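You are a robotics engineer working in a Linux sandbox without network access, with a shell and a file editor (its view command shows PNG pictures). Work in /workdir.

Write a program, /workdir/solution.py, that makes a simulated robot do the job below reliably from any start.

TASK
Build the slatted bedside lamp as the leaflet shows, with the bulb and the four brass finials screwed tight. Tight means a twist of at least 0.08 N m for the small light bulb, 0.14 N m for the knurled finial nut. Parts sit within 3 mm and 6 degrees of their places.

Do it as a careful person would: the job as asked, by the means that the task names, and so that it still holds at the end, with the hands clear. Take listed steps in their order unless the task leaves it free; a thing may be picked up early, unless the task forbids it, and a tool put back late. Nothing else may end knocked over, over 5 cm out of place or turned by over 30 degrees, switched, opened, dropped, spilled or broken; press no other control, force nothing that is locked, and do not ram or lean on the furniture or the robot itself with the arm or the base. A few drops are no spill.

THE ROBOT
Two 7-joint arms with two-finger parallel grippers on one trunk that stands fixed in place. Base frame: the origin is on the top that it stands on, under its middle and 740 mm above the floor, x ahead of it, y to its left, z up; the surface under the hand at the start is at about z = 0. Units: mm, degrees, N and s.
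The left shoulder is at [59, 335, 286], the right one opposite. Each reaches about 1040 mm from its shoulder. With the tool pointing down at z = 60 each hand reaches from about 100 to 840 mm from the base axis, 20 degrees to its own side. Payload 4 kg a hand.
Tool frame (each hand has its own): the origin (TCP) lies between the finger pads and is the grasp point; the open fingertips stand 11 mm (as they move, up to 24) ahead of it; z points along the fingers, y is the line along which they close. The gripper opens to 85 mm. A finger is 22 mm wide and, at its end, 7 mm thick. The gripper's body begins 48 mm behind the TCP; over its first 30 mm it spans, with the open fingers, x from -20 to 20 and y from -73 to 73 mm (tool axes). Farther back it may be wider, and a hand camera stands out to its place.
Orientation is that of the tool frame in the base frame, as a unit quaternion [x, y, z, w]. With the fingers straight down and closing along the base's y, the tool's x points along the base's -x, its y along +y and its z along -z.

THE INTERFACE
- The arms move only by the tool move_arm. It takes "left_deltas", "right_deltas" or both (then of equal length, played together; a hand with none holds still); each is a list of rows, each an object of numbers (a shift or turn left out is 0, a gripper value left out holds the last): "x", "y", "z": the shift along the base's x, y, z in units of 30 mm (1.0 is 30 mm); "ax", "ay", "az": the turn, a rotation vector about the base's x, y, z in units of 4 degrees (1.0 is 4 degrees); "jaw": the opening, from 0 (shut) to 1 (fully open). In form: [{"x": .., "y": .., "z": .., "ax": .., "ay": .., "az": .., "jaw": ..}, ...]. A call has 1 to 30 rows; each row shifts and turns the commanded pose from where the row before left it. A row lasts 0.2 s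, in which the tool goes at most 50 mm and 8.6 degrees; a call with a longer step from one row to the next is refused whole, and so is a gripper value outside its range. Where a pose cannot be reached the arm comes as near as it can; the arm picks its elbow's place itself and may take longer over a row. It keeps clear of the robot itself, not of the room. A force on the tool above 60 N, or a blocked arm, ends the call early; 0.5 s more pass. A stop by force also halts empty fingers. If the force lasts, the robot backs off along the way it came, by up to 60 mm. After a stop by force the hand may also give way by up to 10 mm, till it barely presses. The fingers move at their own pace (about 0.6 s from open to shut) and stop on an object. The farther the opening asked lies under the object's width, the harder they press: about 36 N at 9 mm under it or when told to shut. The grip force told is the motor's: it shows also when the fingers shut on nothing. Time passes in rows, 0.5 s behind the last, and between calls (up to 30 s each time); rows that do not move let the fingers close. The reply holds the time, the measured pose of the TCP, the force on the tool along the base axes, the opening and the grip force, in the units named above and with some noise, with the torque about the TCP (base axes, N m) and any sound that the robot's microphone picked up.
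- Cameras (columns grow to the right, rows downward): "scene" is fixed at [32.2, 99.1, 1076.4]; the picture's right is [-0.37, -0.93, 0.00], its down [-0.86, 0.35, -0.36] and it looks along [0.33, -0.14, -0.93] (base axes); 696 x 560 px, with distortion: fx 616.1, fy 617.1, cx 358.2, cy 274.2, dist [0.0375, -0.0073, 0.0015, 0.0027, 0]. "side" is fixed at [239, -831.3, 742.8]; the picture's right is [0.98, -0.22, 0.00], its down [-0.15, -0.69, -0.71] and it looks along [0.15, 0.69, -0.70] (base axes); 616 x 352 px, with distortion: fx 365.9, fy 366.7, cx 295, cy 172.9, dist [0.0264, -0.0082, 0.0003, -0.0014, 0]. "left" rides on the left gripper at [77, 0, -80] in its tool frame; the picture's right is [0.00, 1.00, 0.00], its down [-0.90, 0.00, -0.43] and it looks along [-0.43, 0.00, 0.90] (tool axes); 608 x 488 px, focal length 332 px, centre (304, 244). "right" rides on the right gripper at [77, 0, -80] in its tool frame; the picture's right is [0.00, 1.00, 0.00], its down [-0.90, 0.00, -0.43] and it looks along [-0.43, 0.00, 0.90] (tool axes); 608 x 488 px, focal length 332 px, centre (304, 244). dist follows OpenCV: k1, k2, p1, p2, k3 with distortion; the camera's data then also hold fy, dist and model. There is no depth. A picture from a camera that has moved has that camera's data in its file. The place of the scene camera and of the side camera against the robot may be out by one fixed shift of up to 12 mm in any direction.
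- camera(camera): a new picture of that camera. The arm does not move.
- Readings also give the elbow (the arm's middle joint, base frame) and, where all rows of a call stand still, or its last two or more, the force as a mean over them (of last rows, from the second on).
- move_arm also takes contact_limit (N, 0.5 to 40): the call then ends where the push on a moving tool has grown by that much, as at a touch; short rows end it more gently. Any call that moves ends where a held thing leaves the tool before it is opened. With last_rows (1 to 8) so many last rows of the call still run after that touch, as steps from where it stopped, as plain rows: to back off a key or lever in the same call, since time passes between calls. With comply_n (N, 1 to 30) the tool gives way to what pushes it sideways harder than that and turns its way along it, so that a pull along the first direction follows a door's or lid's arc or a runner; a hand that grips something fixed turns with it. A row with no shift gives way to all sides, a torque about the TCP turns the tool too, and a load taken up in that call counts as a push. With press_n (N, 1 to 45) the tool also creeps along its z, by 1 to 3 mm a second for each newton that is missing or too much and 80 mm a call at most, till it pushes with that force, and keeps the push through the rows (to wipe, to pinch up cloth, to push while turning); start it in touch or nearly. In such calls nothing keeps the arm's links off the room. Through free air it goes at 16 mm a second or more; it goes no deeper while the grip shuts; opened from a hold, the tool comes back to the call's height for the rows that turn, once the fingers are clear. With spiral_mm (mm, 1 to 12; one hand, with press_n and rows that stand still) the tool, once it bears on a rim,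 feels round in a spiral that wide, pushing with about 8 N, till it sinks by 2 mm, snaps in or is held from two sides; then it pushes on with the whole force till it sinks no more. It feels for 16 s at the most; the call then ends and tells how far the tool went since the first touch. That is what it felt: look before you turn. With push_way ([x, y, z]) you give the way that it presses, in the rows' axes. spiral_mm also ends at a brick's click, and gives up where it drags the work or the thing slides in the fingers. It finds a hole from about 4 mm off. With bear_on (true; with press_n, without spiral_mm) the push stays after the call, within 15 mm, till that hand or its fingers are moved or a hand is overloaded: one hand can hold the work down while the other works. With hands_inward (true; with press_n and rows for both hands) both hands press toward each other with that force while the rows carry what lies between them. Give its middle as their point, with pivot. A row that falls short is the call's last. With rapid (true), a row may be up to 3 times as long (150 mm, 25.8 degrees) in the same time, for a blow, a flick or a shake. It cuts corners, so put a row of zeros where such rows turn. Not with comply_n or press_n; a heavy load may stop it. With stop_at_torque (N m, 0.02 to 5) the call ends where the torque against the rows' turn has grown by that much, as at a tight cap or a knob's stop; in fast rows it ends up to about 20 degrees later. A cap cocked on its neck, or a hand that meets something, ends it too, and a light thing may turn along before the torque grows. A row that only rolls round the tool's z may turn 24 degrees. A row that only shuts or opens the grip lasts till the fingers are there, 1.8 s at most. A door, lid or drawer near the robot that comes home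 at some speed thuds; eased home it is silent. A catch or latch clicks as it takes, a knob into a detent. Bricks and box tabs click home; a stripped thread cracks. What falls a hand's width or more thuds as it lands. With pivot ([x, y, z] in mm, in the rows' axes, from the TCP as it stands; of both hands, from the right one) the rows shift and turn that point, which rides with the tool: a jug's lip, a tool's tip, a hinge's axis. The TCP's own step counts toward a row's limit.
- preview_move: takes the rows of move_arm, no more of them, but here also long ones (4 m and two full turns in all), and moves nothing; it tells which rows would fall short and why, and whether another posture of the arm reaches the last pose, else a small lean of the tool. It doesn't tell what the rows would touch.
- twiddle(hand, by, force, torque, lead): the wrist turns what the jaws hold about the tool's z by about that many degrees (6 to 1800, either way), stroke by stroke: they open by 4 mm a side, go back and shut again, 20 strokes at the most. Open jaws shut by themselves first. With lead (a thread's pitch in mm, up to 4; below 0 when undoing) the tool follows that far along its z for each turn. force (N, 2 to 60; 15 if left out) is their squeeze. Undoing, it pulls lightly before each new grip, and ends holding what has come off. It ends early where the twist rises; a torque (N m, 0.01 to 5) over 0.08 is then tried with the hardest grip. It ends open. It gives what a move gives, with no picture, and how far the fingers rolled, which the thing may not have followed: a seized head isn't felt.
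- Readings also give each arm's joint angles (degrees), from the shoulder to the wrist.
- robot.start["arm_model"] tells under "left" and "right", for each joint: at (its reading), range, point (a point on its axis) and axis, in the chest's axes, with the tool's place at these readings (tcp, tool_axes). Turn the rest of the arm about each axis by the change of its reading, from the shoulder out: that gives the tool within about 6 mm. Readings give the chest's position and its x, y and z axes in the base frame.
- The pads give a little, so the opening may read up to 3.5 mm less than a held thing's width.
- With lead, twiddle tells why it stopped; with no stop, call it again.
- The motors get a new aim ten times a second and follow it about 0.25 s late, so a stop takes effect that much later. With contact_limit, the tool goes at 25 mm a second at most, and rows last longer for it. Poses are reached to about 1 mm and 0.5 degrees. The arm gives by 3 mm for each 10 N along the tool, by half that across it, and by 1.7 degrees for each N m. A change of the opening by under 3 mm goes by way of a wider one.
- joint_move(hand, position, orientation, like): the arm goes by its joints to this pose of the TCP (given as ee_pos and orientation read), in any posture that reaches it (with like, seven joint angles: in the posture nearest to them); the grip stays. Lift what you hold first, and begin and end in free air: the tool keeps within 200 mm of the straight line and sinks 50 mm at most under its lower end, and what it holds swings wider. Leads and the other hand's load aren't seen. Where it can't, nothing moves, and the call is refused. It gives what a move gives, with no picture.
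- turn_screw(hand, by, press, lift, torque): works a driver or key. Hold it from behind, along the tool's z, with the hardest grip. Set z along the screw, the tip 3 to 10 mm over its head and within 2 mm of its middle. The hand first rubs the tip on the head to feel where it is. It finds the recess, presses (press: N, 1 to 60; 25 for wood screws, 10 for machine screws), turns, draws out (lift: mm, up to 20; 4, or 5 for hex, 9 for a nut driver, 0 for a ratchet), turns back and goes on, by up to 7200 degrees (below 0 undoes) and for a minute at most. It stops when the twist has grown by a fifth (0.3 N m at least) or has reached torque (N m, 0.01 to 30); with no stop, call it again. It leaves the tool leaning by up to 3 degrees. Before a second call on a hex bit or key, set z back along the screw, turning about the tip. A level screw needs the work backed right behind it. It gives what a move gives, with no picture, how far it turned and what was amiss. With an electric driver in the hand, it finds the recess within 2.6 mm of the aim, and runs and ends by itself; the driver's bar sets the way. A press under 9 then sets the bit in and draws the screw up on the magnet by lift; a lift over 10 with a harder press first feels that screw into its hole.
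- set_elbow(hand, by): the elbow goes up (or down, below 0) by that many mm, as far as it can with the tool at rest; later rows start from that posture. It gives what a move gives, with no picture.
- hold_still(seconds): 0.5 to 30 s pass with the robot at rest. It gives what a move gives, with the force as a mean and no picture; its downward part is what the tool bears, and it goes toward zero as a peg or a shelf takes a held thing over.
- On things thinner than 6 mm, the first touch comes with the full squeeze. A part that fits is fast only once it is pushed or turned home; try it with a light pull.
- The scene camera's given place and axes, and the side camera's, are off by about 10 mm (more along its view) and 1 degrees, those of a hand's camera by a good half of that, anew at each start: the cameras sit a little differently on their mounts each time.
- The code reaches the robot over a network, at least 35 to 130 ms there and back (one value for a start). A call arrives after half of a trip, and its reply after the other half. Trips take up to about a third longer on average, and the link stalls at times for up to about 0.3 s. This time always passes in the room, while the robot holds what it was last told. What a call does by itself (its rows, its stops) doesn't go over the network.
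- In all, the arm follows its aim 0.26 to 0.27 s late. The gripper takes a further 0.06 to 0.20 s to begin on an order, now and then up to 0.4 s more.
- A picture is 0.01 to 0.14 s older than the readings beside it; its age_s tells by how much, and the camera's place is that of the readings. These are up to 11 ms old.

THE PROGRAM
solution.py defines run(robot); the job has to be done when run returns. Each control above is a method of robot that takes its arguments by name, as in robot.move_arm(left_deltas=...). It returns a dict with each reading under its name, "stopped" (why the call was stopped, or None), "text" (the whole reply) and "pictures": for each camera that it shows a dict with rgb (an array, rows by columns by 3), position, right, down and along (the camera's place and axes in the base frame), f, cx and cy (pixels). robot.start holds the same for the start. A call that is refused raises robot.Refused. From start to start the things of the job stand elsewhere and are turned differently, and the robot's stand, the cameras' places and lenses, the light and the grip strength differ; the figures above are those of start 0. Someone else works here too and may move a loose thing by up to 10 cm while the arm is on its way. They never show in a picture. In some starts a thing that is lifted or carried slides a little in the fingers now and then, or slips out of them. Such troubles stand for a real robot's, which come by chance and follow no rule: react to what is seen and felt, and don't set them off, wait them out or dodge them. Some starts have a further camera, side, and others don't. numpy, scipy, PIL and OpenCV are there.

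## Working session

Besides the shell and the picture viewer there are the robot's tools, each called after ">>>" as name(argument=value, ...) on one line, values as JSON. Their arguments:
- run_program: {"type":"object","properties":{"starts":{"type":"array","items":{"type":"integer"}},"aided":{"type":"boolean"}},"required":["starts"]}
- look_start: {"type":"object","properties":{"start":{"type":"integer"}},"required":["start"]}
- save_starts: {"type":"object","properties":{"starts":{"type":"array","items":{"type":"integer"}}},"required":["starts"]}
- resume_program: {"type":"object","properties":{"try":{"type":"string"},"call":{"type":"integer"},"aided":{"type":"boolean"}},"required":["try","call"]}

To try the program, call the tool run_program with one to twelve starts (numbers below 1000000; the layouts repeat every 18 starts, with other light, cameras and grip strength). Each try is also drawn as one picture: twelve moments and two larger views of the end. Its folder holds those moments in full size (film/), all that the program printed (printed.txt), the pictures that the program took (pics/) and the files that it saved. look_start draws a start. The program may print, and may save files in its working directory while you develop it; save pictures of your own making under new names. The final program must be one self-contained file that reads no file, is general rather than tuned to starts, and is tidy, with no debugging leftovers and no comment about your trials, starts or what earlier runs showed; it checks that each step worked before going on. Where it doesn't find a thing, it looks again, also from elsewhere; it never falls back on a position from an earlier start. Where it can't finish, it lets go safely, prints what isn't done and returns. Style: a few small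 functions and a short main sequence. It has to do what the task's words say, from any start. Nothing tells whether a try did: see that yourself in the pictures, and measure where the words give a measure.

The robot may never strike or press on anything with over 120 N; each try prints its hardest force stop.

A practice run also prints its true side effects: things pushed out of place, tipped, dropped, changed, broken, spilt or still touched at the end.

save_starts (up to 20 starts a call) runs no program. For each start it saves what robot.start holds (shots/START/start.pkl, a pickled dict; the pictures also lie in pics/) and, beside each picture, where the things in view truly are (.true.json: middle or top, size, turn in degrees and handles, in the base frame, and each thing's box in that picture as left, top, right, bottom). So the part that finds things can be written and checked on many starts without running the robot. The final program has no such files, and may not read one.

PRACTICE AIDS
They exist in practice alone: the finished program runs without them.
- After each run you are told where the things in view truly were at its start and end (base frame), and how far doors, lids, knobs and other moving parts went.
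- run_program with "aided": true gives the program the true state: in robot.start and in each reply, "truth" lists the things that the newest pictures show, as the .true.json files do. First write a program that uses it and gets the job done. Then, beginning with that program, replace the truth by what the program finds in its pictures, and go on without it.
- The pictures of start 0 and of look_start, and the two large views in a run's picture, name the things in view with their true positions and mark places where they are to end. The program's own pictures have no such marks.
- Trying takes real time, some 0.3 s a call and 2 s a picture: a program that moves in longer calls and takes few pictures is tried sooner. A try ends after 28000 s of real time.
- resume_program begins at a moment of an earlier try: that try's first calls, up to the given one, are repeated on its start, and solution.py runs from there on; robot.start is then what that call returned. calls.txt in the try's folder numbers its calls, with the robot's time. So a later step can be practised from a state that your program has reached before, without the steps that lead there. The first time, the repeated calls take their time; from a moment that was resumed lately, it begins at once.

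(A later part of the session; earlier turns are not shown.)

View /workdir/v/scene0.png

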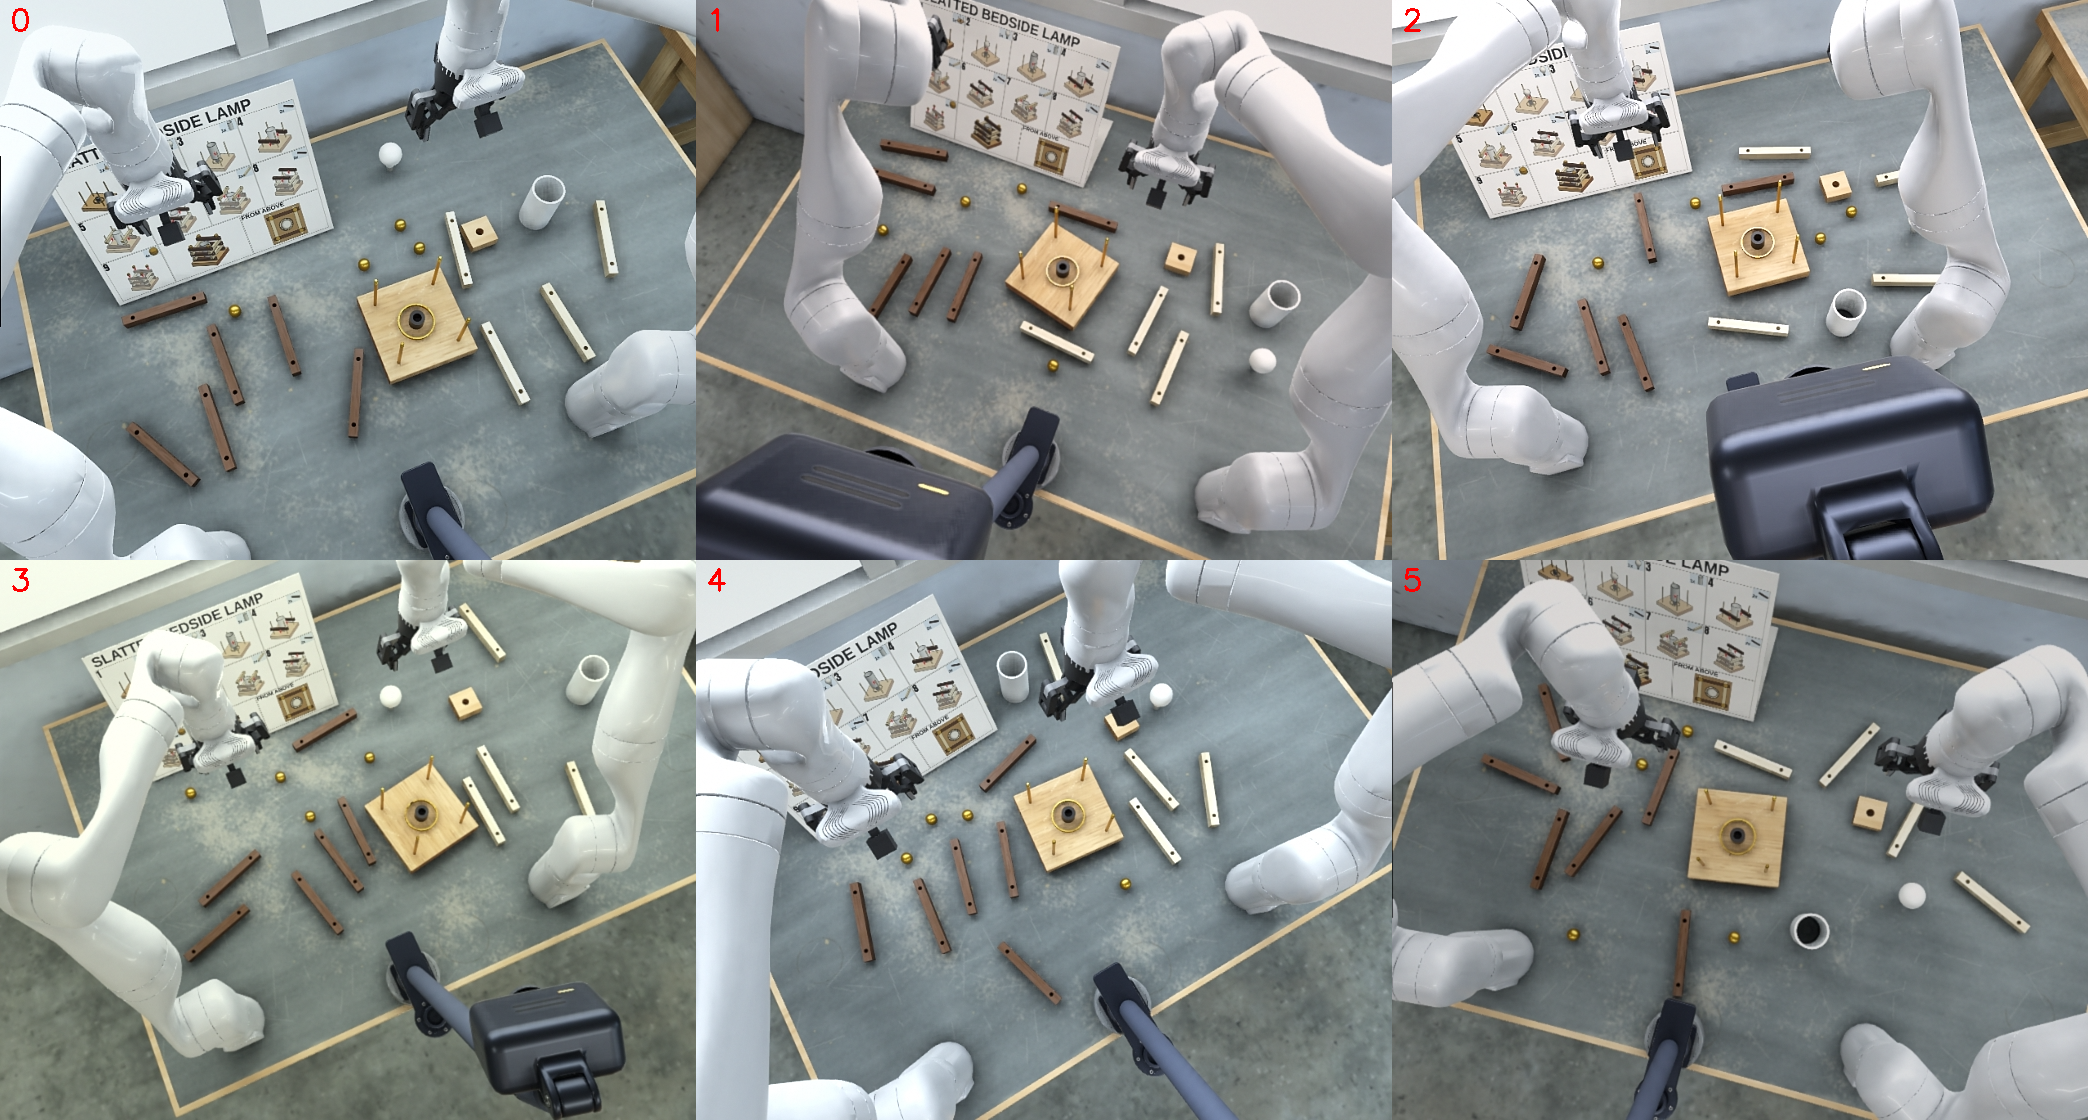

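View /workdir/v/scene1.png

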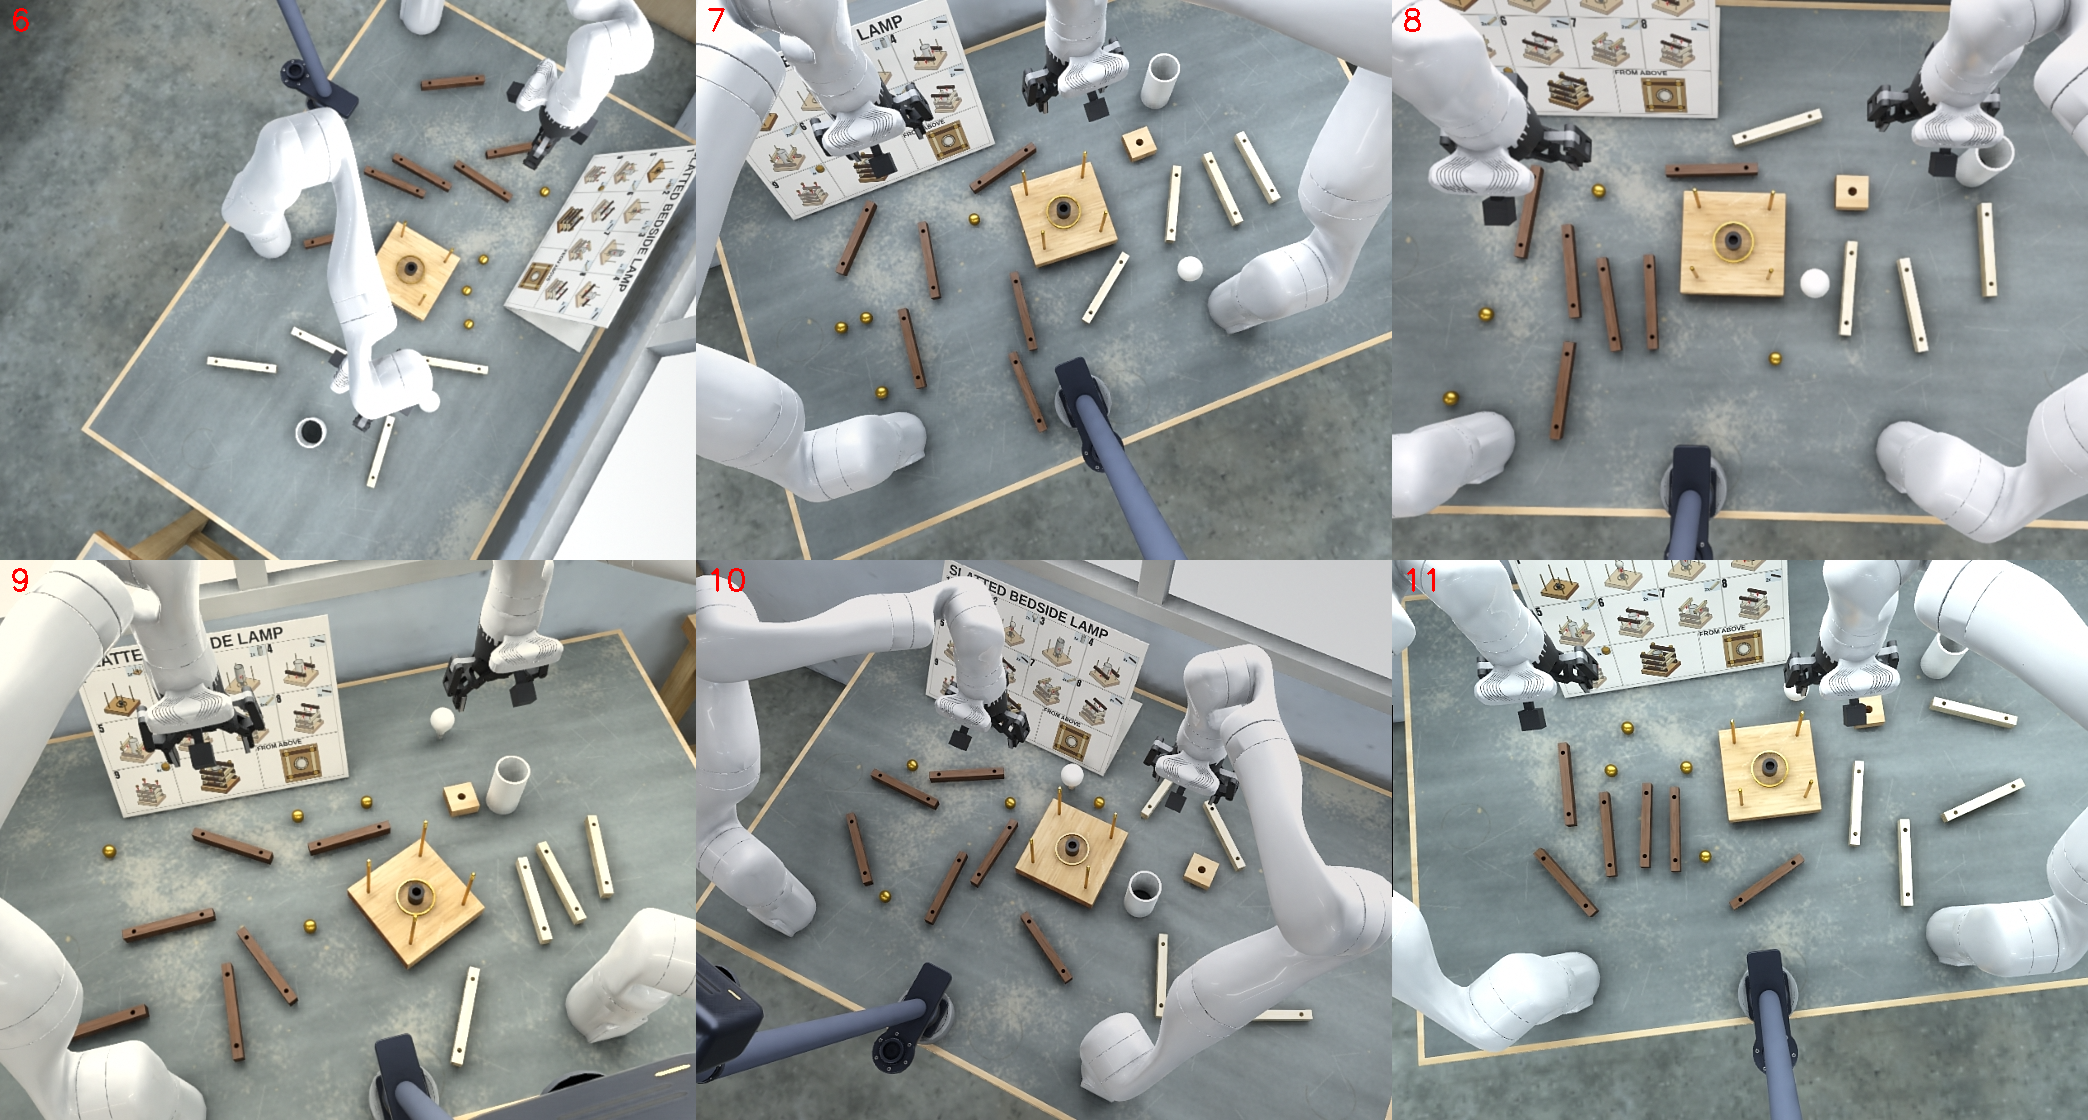

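View /workdir/v/scene2.png

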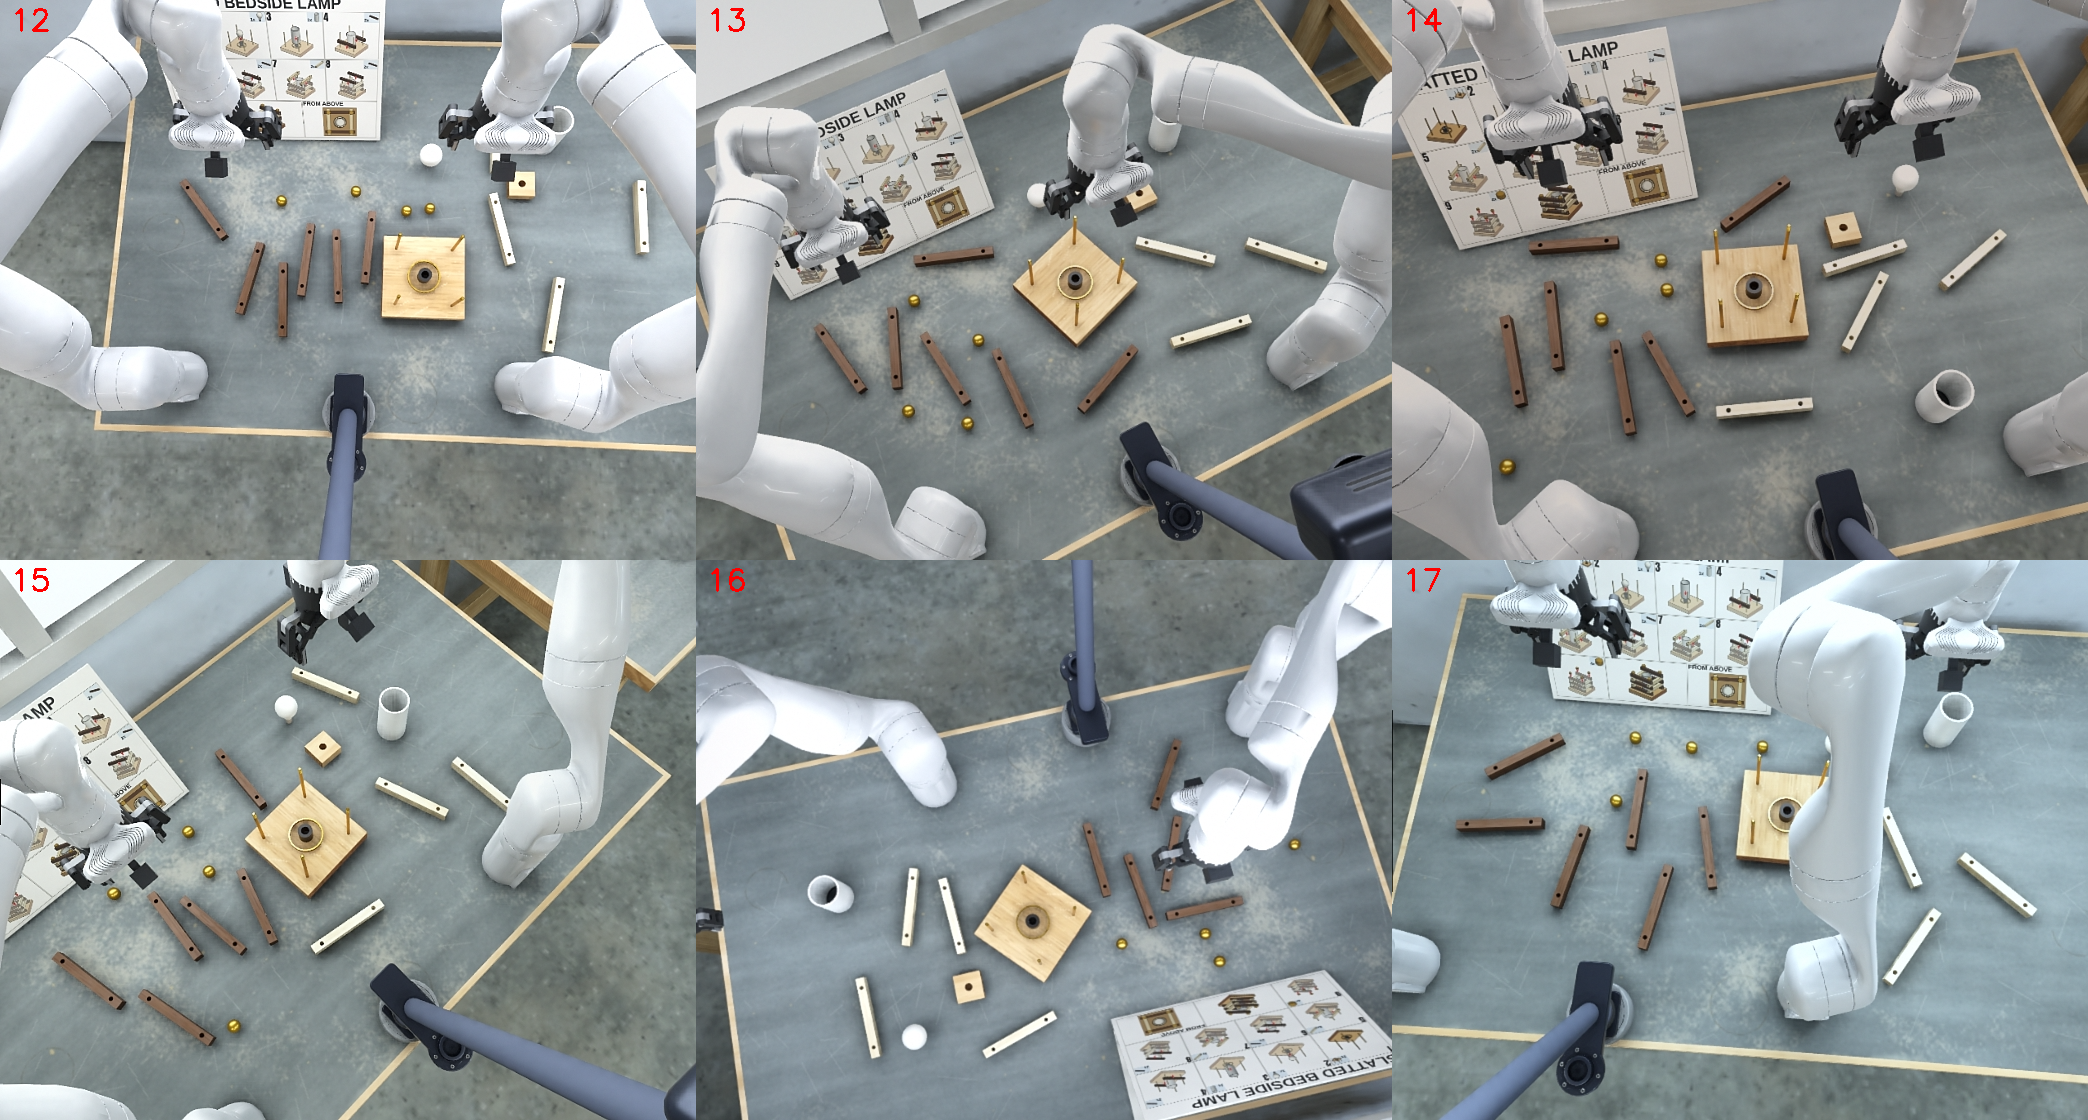

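```bash
cd /workdir; cat > /tmp/a.py <<'E'
import pickle, json, numpy as np, cv2, glob
s=pickle.load(open('shots/0/start.pkl','rb'))
def hit(p,u,v,z):
    d=p['along']+p['right']*(u-p['cx'])/p['f']+p['down']*(v-p['cy'])/p['f']
    return p['position']+d*(z-p['position'][2])/d[2], d
p=s['pictures']['left']
print(hit(p,79,196,0)[0],hit(p,488,196,0)[0])
p=s['pictures']['scene']
print(hit(p,332,228,0)[0],hit(p,121,304,0)[0])
for z in (150,200,250,300): print(hit(p,294,80,z)[0])
for i in range(18):
    s=pickle.load(open(f'shots/{i}/start.pkl','rb'))
    seen={}
    for f in glob.glob(f'shots/{i}/pics/*.true.json'):
        for t in json.load(open(f))['things']:
            seen[(t['name'],tuple(t['centre']))]=t
    print('---',i,s['left_ee_pos'],s['right_ee_pos'],list(s['pictures']), s['pictures']['scene']['position'])
    print('  ',' '.join(f"{k[0].split()[0][:3]}({k[1][0]:.0f},{k[1][1]:.0f},{seen[k]['yaw']:.0f})" for k in sorted(seen)))
E
python3 /tmp/a.py
```

```text
[ 5.42779269e+02 -5.81912501e+01  5.68434189e-14] [541.88929719 407.16474428   0.        ]
[526.36335658 -46.16687668   0.        ] [527.84103058 369.27820695   0.        ]
[763.7463223  -69.50656376 150.        ]
[724.26303634 -60.40646856 200.        ]
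[684.77975037 -51.30637337 250.        ]
[645.29646441 -42.20627817 300.        ]
--- 0 [506.0, 198.7, 284.9] [493.9, -227.0, 300.4] ['scene', 'right', 'left', 'side'] [  32.2   99.1 1076.4]
   fro(419,-409,-51) knu(436,-175,123) knu(447,187,-140) knu(494,-160,107) lam(299,-106,-91) map(180,-222,1) map(206,-358,3) map(324,-504,-21) map(406,-240,-12) sma(620,-190,-113) wal(227,37,-26) wal(252,372,-149) wal(261,276,2) wal(358,232,2) wal(370,118,-2) wal(496,304,-93)
--- 1 [503.7, 410.2, 332.8] [456.4, -57.0, 251.7] ['scene', 'right', 'left', 'side'] [ -77.7  -61.6 1080.6]
   fro(421,-327,-82) knu(172,24,8) knu(438,325,-107) knu(511,224,31) lam(350,71,-14) map(217,33,85) map(246,-182,174) map(321,-117,172) map(455,-221,12) sma(305,-330,136) wal(204,384,176) wal(245,314,178) wal(259,245,2) wal(434,472,-87) wal(492,78,90) wal(516,483,99)
--- 2 [451.1, 89.0, 268.3] [496.5, -336.7, 272.0] ['scene', 'right', 'left', 'side'] [-120.2   34.9 1073.5]
   fro(144,-214,109) knu(317,-226,102) knu(357,-304,-12) knu(459,-3,43) lam(330,-100,-90) map(177,-40,69) map(187,-368,75) map(408,-451,89) map(531,-192,-104) sma(289,-413,157) wal(184,173,-171) wal(220,368,-122) wal(234,243,-173) wal(355,349,-26) wal(431,106,0) wal(467,-138,87)
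--- 3 [435.5, 147.1, 292.3] [494.4, -225.2, 261.6] ['scene', 'right', 'left', 'side'] [ -77.9   97.1 1431.5]
   fro(398,-574,173) knu(376,54,-75) knu(443,-108,-127) knu(523,260,-102) lam(280,-148,10) map(188,-463,-8) map(243,-270,2) map(292,-326,-178) map(607,-446,9) sma(531,-195,-2) wal(207,109,-165) wal(231,310,108) wal(268,37,12) wal(309,-20,2) wal(322,249,110) wal(538,-47,98)
--- 4 [426.1, 173.3, 344.2] [430.7, -160.6, 323.6] ['scene', 'right', 'left', 'side'] [ 141.9   66.2 1050. ]
   fro(649,-139,10) knu(183,-123,171) knu(456,77,-14) knu(485,143,-24) lam(351,-92,-96) map(244,-227,4) map(261,-367,-26) map(337,-278,8) map(650,-234,-11) sma(468,-375,-80) wal(132,119,-163) wal(316,228,-5) wal(339,51,161) wal(352,142,-14) wal(372,347,165) wal(511,-46,107)
--- 5 [434.7, 149.8, 301.8] [479.1, -256.3, 308.3] ['scene', 'right', 'left', 'side'] [ 227.3  -86.3 1156.4]
   fro(237,-179,40) knu(191,-56,30) knu(455,190,100) knu(538,125,83) lam(366,-18,-82) map(368,-486,-116) map(477,-315,-15) map(515,-8,-98) map(567,-179,-29) sma(339,-337,-96) wal(143,27,-171) wal(261,309,-4) wal(295,236,-21) wal(381,401,-99) wal(423,144,174) wal(490,370,-147)
--- 6 [459.3, 24.5, 359.6] [447.7, -498.7, 314.4] ['scene', 'right', 'left', 'side'] [ 429.2 -538.5 1474.6]
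   fro(375,-637,-154) knu(494,-114,-10) knu(531,99,-46) knu(540,-258,-161) lam(368,-228,-179) map(168,-601,-155) map(294,-470,-172) map(519,-592,-75) map(556,-355,-157) sma(548,-452,-47) wal(187,-250,46) wal(214,218,-142) wal(229,-67,8) wal(269,-14,2) wal(399,44,178) wal(428,155,-137)
--- 7 [440.8, 131.8, 331.0] [436.1, -145.9, 280.6] ['scene', 'right', 'left', 'side'] [  34.    31.5 1099. ]
   fro(509,-364,41) knu(289,369,-19) knu(290,320,105) knu(396,66,100) lam(339,-97,-94) map(178,-119,-53) map(276,-403,0) map(282,-303,-28) map(291,-483,3) sma(149,-269,-33) wal(53,86,2) wal(194,41,-7) wal(205,258,-5) wal(350,174,-9) wal(443,290,139) wal(473,-23,-75)
--- 8 [424.3, 177.8, 334.8] [504.3, -284.8, 262.6] ['scene', 'right', 'left', 'side'] [ 214.5  -46.7 1118.6]
   fro(517,-439,13) knu(199,-121,75) knu(258,339,124) knu(462,172,-103) lam(380,-50,-90) map(290,-339,12) map(314,-236,-4) map(382,-459,-177) map(574,-116,109) sma(316,-178,-25) wal(142,211,-5) wal(278,145,12) wal(284,79,-175) wal(329,208,8) wal(423,281,173) wal(501,-11,-87)
--- 9 [432.3, 156.5, 354.6] [481.7, -252.1, 283.1] ['scene', 'right', 'left', 'side'] [-101.3   91.  1071.3]
   fro(455,-315,174) knu(296,78,-84) knu(507,-71,-135) knu(518,395,-101) lam(295,-103,113) map(96,-127,151) map(253,-298,176) map(273,-353,5) map(305,-436,-12) sma(621,-246,21) wal(188,224,179) wal(215,429,94) wal(246,160,25) wal(353,306,-89) wal(441,-23,-86) wal(475,182,57)
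--- 10 [450.9, 90.3, 252.6] [480.1, -255.1, 300.0] ['scene', 'right', 'left', 'side'] [ -91.7 -307.5 1416. ]
   fro(364,-259,177) knu(423,274,67) knu(436,56,132) knu(516,-103,118) lam(394,-101,179) map(252,-351,-159) map(272,-549,116) map(559,-352,48) map(602,-207,171) sma(526,-37,-160) wal(205,-138,60) wal(219,275,45) wal(225,84,2) wal(329,34,-4) wal(369,260,89) wal(452,163,-60)
--- 11 [480.7, 253.5, 252.8] [436.6, -144.2, 258.3] ['scene', 'right', 'left', 'side'] [ 120.4    0.  1107.2]
   fro(547,-381,99) knu(243,80,42) knu(406,97,116) knu(492,195,29) lam(380,-50,-90) map(191,-266,173) map(283,-417,-72) map(305,-196,-11) map(444,-427,-111) sma(514,-113,-156) wal(186,-22,-62) wal(226,327,-144) wal(297,128,-5) wal(302,247,0) wal(310,178,-7) wal(400,311,-179)
--- 12 [423.3, 180.0, 315.9] [417.5, -192.8, 347.5] ['scene', 'right', 'left', 'side'] [  90.9  -12.1 1120.9]
   fro(571,-388,-134) knu(409,-104,162) knu(415,-153,160) knu(423,157,-93) lam(268,-140,90) map(203,-400,169) map(375,-299,-166) map(408,-580,180) map(573,-288,179) sma(513,-148,149) wal(216,141,2) wal(257,210,-13) wal(287,34,4) wal(299,98,-5) wal(328,-28,-4) wal(398,316,39)
--- 13 [463.7, 283.7, 331.6] [369.5, -71.0, 342.6] ['scene', 'right', 'left', 'side'] [ -60.1  192.3 1353.6]
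   fro(562,-346,-24) knu(219,241,-159) knu(286,325,-41) knu(470,236,168) lam(359,-43,-71) map(171,-223,81) map(236,-424,-137) map(336,-244,-132) map(575,-178,-42) sma(538,-58,-64) wal(178,-17,112) wal(240,143,-2) wal(326,236,-173) wal(402,302,-19) wal(428,398,11) wal(516,134,-109)
--- 14 [476.5, 261.2, 345.9] [437.5, -142.0, 325.2] ['scene', 'right', 'left', 'side'] [   7.6  154.9 1039.1]
   fro(147,-199,163) knu(195,460,0) knu(396,294,127) knu(424,180,-167) lam(382,40,172) map(196,65,83) map(316,-135,-42) map(368,-343,-62) map(410,-162,-83) sma(524,-262,58) wal(277,275,1) wal(283,202,19) wal(356,439,-175) wal(402,370,0) wal(539,321,82) wal(553,-2,-63)
--- 15 [432.0, 157.4, 255.7] [475.1, -264.3, 325.8] ['scene', 'right', 'left', 'side'] [  12.8  113.  1091.8]
   fro(413,-378,-59) knu(190,230,89) knu(520,65,-148) knu(520,238,72) lam(352,-87,4) map(177,-27,81) map(193,-411,2) map(272,-290,-162) map(575,-345,-159) sma(570,-236,91) wal(269,290,-166) wal(319,66,-17) wal(348,146,7) wal(395,195,176) wal(423,360,-169) wal(535,-78,175)
--- 16 [368.0, 77.2, 344.3] [293.5, -732.6, 276.2] ['scene', 'right', 'left', 'side'] [ 515.7 -165.8 1519.3]
   fro(244,-558,-151) knu(341,344,119) knu(455,-36,162) knu(472,126,-10) lam(379,-194,43) map(295,-422,-16) map(330,-345,3) map(482,-537,2) map(576,-263,106) sma(537,-450,18) wal(146,133,147) wal(253,276,178) wal(285,-45,-178) wal(305,103,-24) wal(364,24,6) wal(424,137,89)
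--- 17 [459.6, 19.5, 359.4] [510.7, -464.0, 279.4] ['scene', 'right', 'left', 'side'] [ -20.6 -231.9 1098.9]
   fro(554,-567,-81) knu(370,27,58) knu(487,-100,-15) knu(499,8,12) lam(358,-283,-1) map(145,-508,-34) map(257,-410,-1) map(263,-656,52) map(318,-489,23) sma(494,-367,16) wal(181,-67,-11) wal(243,89,-11) wal(294,-147,12) wal(310,226,96) wal(357,-13,-2) wal(445,205,124)
```

```bash
cd /workdir; cat > lib0.py <<'E'
import numpy as np, cv2, time, pickle
from scipy.spatial.transform import Rotation as Rot
DOWN = Rot.from_quat([0,1,0,0])
def down(yaw=0,pitch=0):
    return Rot.from_euler('z',yaw,degrees=True)*Rot.from_euler('y',-pitch,degrees=True)*DOWN
class Arm:
    def __init__(s,robot,side):
        s.r=robot; s.side=side; s.upd(robot.start)
    def upd(s,rep):
        s.rep=rep
        s.p=np.array(rep[s.side+'_ee_pos']); s.R=Rot.from_quat(rep[s.side+'_orientation'])
    def rows(s,p,R,step=45,rs=8,jaw=None):
        d=np.array(p,float)-s.p; w=np.degrees((R*s.R.inv()).as_rotvec())
        n=int(max(1,np.ceil(np.linalg.norm(d)/step),np.ceil(np.linalg.norm(w)/rs)))
        row=dict(zip(('x','y','z','ax','ay','az'),map(float,np.r_[d/30/n,w/4/n])))
        if jaw is not None: row['jaw']=jaw
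        return [dict(row) for _ in range(n)]
    def go(s,p,R=None,step=45,rs=8,jaw=None,**kw):
        R=s.R if R is None else R
        rows=s.rows(p,R,step,rs,jaw)
        for i in range(0,len(rows),30):
            s.upd(s.r.move_arm(**{s.side+'_deltas':rows[i:i+30]},**kw))
        print(s.side,'go',np.round(p,1),'->',s.p,'err',np.round(s.p-p,2),'rot',np.round(np.degrees((s.R*R.inv()).as_rotvec()),2),s.rep['stopped'],'t',s.rep['time'],list(s.rep.get('pictures',{})))
        return s.rep
    def raw(s,rows,**kw):
        s.upd(s.r.move_arm(**{s.side+'_deltas':rows},**kw)); return s.rep
    def snap(s,name=None):
        rep=s.r.camera(camera=s.side); 
        if name: pickle.dump(rep,open(name+'.pkl','wb'))
        return rep['pictures'][s.side]
    def cam_to(s,c,R):
        return s.go(np.array(c)-R.apply([77,0,-80]),R)
E
cat lib0.py > solution.py; cat >> solution.py <<'E'
def run(robot):
    L=Arm(robot,'left'); Rr=Arm(robot,'right')
    print([a for a in dir(robot) if not a.startswith('_')])
    R=down(0,36)
    for c in ([330,175,290],[470,290,290],[470,60,290],[430,60,200],[430,290,200]):
        t=time.time()
        rep=L.cam_to(c,R); print(time.time()-t)
        t=time.time()
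        L.snap(); print(time.time()-t)
    print(rep['text'])
    L.go([400,250,300],down())
    Rr.go([560,-190,170],down(0,10)); Rr.snap()
    Rr.go([500,-190,110],down(0,35)); Rr.snap()
    Rr.go([440,-175,200],down(0,0)); Rr.go([440,-175,60],down(0,0)); Rr.snap()
    Rr.go([440,-175,240],down(0,0))
    Rr.go([300,-106,240],down(0,0)); Rr.snap()
    Rr.go([300,-106,190],down(0,0)); Rr.snap()
    Rr.go([340,-106,200],down(0,-25)); Rr.snap()
    print(robot.camera(camera='scene')['text'])
E
```

```text
(no output)
```

>>> run_program(starts=[0])

```text
start 0: the program ran to its end; ended at 31 s after 26 calls; force stops 0; side effects: none; picture: runs/002_start0/film.png
truly, at the start (base frame, mm): lamp base middle [299.0, -106.0, 75.0], turned -91.0 degrees; frosted sleeve middle [419.0, -409.0, 52.0], turned -51.0 degrees; walnut slat middle [261.0, 276.0, 11.0], turned 2.0 degrees; walnut slat middle [370.0, 118.0, 11.0], turned -2.0 degrees; maple slat middle [206.0, -358.0, 11.0], turned 3.0 degrees; maple slat middle [324.0, -504.0, 11.0], turned -21.0 degrees; walnut slat middle [358.0, 232.0, 11.0], turned 2.0 degrees; walnut slat middle [496.0, 304.0, 11.0], turned -93.0 degrees; maple slat middle [180.0, -222.0, 11.0], turned 1.0 degrees; maple slat middle [406.0, -240.0, 11.0], turned -12.0 degrees; walnut slat middle [252.0, 372.0, 11.0], turned -149.0 degrees; walnut slat middle [227.0, 37.0, 11.0], turned -26.0 degrees; small light bulb middle [620.0, -190.0, 39.0], turned -113.0 degrees; knurled finial nut middle [436.0, -175.0, 11.0], turned 123.0 degrees; knurled finial nut middle [494.0, -160.0, 11.0], turned 107.0 degrees; knurled finial nut middle [447.0, 187.0, 11.0], turned -140.0 degrees
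truly, at the end (base frame, mm): lamp base middle [299.0, -106.0, 75.0], turned -91.0 degrees; frosted sleeve middle [419.0, -409.0, 52.0], turned -51.0 degrees; walnut slat middle [261.0, 276.0, 11.0], turned 2.0 degrees; walnut slat middle [370.0, 118.0, 11.0], turned -2.0 degrees; maple slat middle [206.0, -358.0, 11.0], turned 3.0 degrees; maple slat middle [324.0, -504.0, 11.0], turned -21.0 degrees; walnut slat middle [358.0, 232.0, 11.0], turned 2.0 degrees; walnut slat middle [496.0, 304.0, 11.0], turned -93.0 degrees; maple slat middle [180.0, -222.0, 11.0], turned 1.0 degrees; maple slat middle [406.0, -240.0, 11.0], turned -12.0 degrees; walnut slat middle [252.0, 372.0, 11.0], turned -149.0 degrees; walnut slat middle [227.0, 37.0, 11.0], turned -26.0 degrees; small light bulb middle [620.0, -190.0, 39.0], turned -113.0 degrees; knurled finial nut middle [503.0, -217.0, 11.0], turned 121.0 degrees; knurled finial nut middle [494.0, -160.0, 11.0], turned 107.0 degrees; knurled finial nut middle [447.0, 187.0, 11.0], turned -140.0 degrees
5.  270.5] -> [438.8 175.  270.6] err [-0.52  0.    0.06] rot [0.11 0.25 0.04] None t 1.8 []
1.6059472560882568
1.1414070129394531
left go [579.3 290.  270.5] -> [580.3 289.9 271. ] err [ 0.98 -0.1   0.46] rot [-0.25 -0.11  0.04] None t 3.8 []
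1.7608473300933838
0.874422550201416
left go [579.3  60.  270.5] -> [578.7  59.4 270.3] err [-0.62 -0.6  -0.24] rot [ 0.07 -0.11 -0.22] None t 6.0 []
1.2893476486206055
1.428283452987671
left go [539.3  60.  180.5] -> [538.4  61.6 179.5] err [-0.92  1.6  -1.04] rot [-0.   -0.11 -0.36] None t 7.4 []
0.7675333023071289
0.7273516654968262
left go [539.3 290.  180.5] -> [540.7 288.  180.5] err [ 1.38 -2.   -0.04] rot [ 0.04 -0.11  0.25] None t 10.2 []
1.6394190788269043
0.8681247234344482
time: 10.2
left_ee_pos: [540.7, 288.0, 180.5]
left_orientation: [-0.002, 0.951, 0.001, 0.31]
left_ft_force: [-0.3, -0.5, -0.4]
left_wrist_torque: [-0.03, -0.02, 0.03]
left_grip_width: 84.9
left_finger_force: 0.1
left_joint angles: [0.6, 17.3, -9.1, 128.0, 97.0, 7.8, 76.9]
left_elbow: [187.1, 334.8, 686.6]
right_ee_pos: [493.9, -227.3, 300.3]
right_orientation: [0.0, 1.0, 0.0, 0.0]
right_ft_force: [0.4, -1.1, -0.7]
right_wrist_torque: [-0.01, 0.01, -0.06]
right_grip_width: 85.2
right_finger_force: 0.0
right_joint angles: [-23.8, 31.1, -61.5, 82.6, 27.3, 82.2, 142.2]
right_elbow: [251.9, -424.6, 649.0]
left joints allow a turn about the tool's z of: [170.0, -250.0]
chest position: [0.1, -0.0, 285.8]
chest axes: [[1.0, 0.0, 0.0], [0.0, 1.0, 0.0], [0.0, 0.0, 1.0]]
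left go [400 250 300] -> [402.2 250.9 300.5] err [2.2 0.9 0.5] rot [0.11 0.23 0.23] None t 14.9 []
right go [ 560 -190  170] -> [ 559.8 -191.2  170.1] err [-0.2 -1.2  0.1] rot [-0.1  -0.1  -0.12] None t 17.2 []
right go [ 500 -190  110] -> [ 499.6 -189.5  109.7] err [-0.4  0.5 -0.3] rot [-0.1  -0.02  0.33] None t 19.6 []
right go [ 440 -175  200] -> [ 440.4 -175.1  201.3] err [ 0.4 -0.1  1.3] rot [ 0.46 -0.23 -0.23] None t 22.1 []
right go [ 440 -175   60] -> [ 438.3 -173.7   64.4] err [-1.7  1.3  4.4] rot [0.11 2.06 0.46] None t 23.7 []
right go [ 440 -175  240] -> [ 442.  -177.4  234.7] err [ 2.  -2.4 -5.3] rot [-0.57 -1.95 -0.46] None t 25.3 []
right go [ 300 -106  240] -> [ 299.8 -104.4  239.9] err [-0.2  1.6 -0.1] rot [ 0.   -0.23  0.11] None t 26.9 []
right go [ 300 -106  190] -> [ 299.9 -106.8  189.4] err [-0.1 -0.8 -0.6] rot [-0.11  0.34  0.  ] None t 28.1 []
right go [ 340 -106  200] -> [ 340.2 -105.9  200.5] err [0.2 0.1 0.5] rot [ 0.29 -0.04 -0.3 ] None t 30.5 []
taken
```

```bash
cd /workdir; ls runs/002_start0 runs/002_start0/*/; cat runs/002_start0/calls.txt | cut -c1-200 | head -30; head -3 runs/002_start0/printed.txt
```

```text
runs/002_start0:
calls.txt
film
film.png
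pics
printed.txt
solution.py

runs/002_start0/film/:
00_0s.png
01_6s.png
02_6s.png
03_15s.png
04_15s.png
05_22s.png
06_22s.png
07_28s.png
08_28s.png
09_31s.png
10_31s.png
11_31s.png

runs/002_start0/pics/:
000_left.json
000_left.png
000_right.json
000_right.png
000_scene.json
000_scene.png
000_side.json
000_side.png
002_left.json
002_left.png
004_left.json
004_left.png
007_left.json
007_left.png
009_left.json
009_left.png
011_left.json
011_left.png
015_right.json
015_right.png
017_right.json
017_right.png
021_right.json
021_right.png
024_right.json
024_right.png
027_right.json
027_right.png
029_right.json
029_right.png
030_scene.json
030_scene.png
1 1.8 s move_arm
2 2.0 s camera
3 3.8 s move_arm
4 4.0 s camera
5 6.0 s move_arm
6 6.1 s camera
7 7.4 s move_arm
8 7.5 s camera
9 10.2 s move_arm
10 10.3 s camera
11 14.9 s move_arm
12 17.2 s move_arm
13 17.3 s camera
14 19.6 s move_arm
15 19.7 s camera
16 22.1 s move_arm
17 23.7 s move_arm
18 23.8 s camera
19 25.3 s move_arm
20 26.9 s move_arm
21 27.1 s camera
22 28.1 s move_arm
23 28.2 s camera
24 30.5 s move_arm
25 30.6 s camera
26 30.8 s camera
['Refused', 'start']
left go [439.3 175.  270.5] -> [438.8 175.  270.6] err [-0.52  0.    0.06] rot [0.11 0.25 0.04] None t 1.8 []
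1.6059472560882568
```

View /workdir/runs/002_start0/film.png

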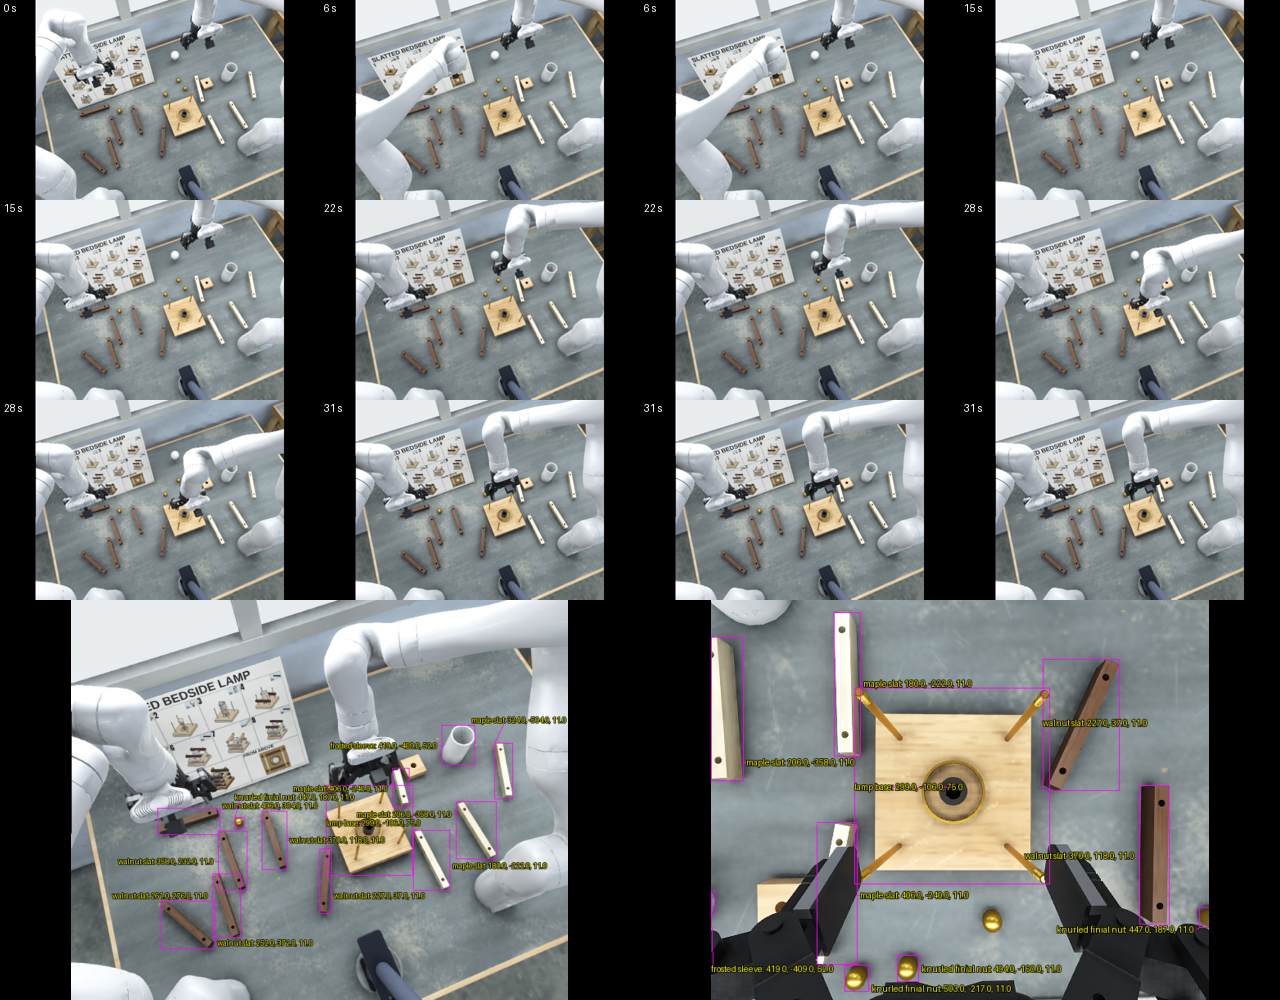

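```bash
cd /workdir; cat > /tmp/a.py <<'E'
import cv2, numpy as np
d='runs/002_start0/pics/'
def L(n,flip=True,s=2):
    im=cv2.imread(d+n+'.png')
    if flip: im=im[::-1,::-1]
    return cv2.resize(im,None,fx=s,fy=s,interpolation=cv2.INTER_CUBIC)
cv2.imwrite('v/a.png',L('002_left',s=3))
cv2.imwrite('v/b.png',np.hstack([L('004_left'),L('007_left')])[250:])
cv2.imwrite('v/c.png',np.hstack([L('011_left'),L('009_left')])[250:])
cv2.imwrite('v/d.png',np.vstack([np.hstack([L(n,False,1) for n in ('015_right','017_right','021_right')]),np.hstack([L(n,False,1) for n in ('024_right','027_right','029_right')])]))
E
python3 /tmp/a.py
```

```text
(no output)
```

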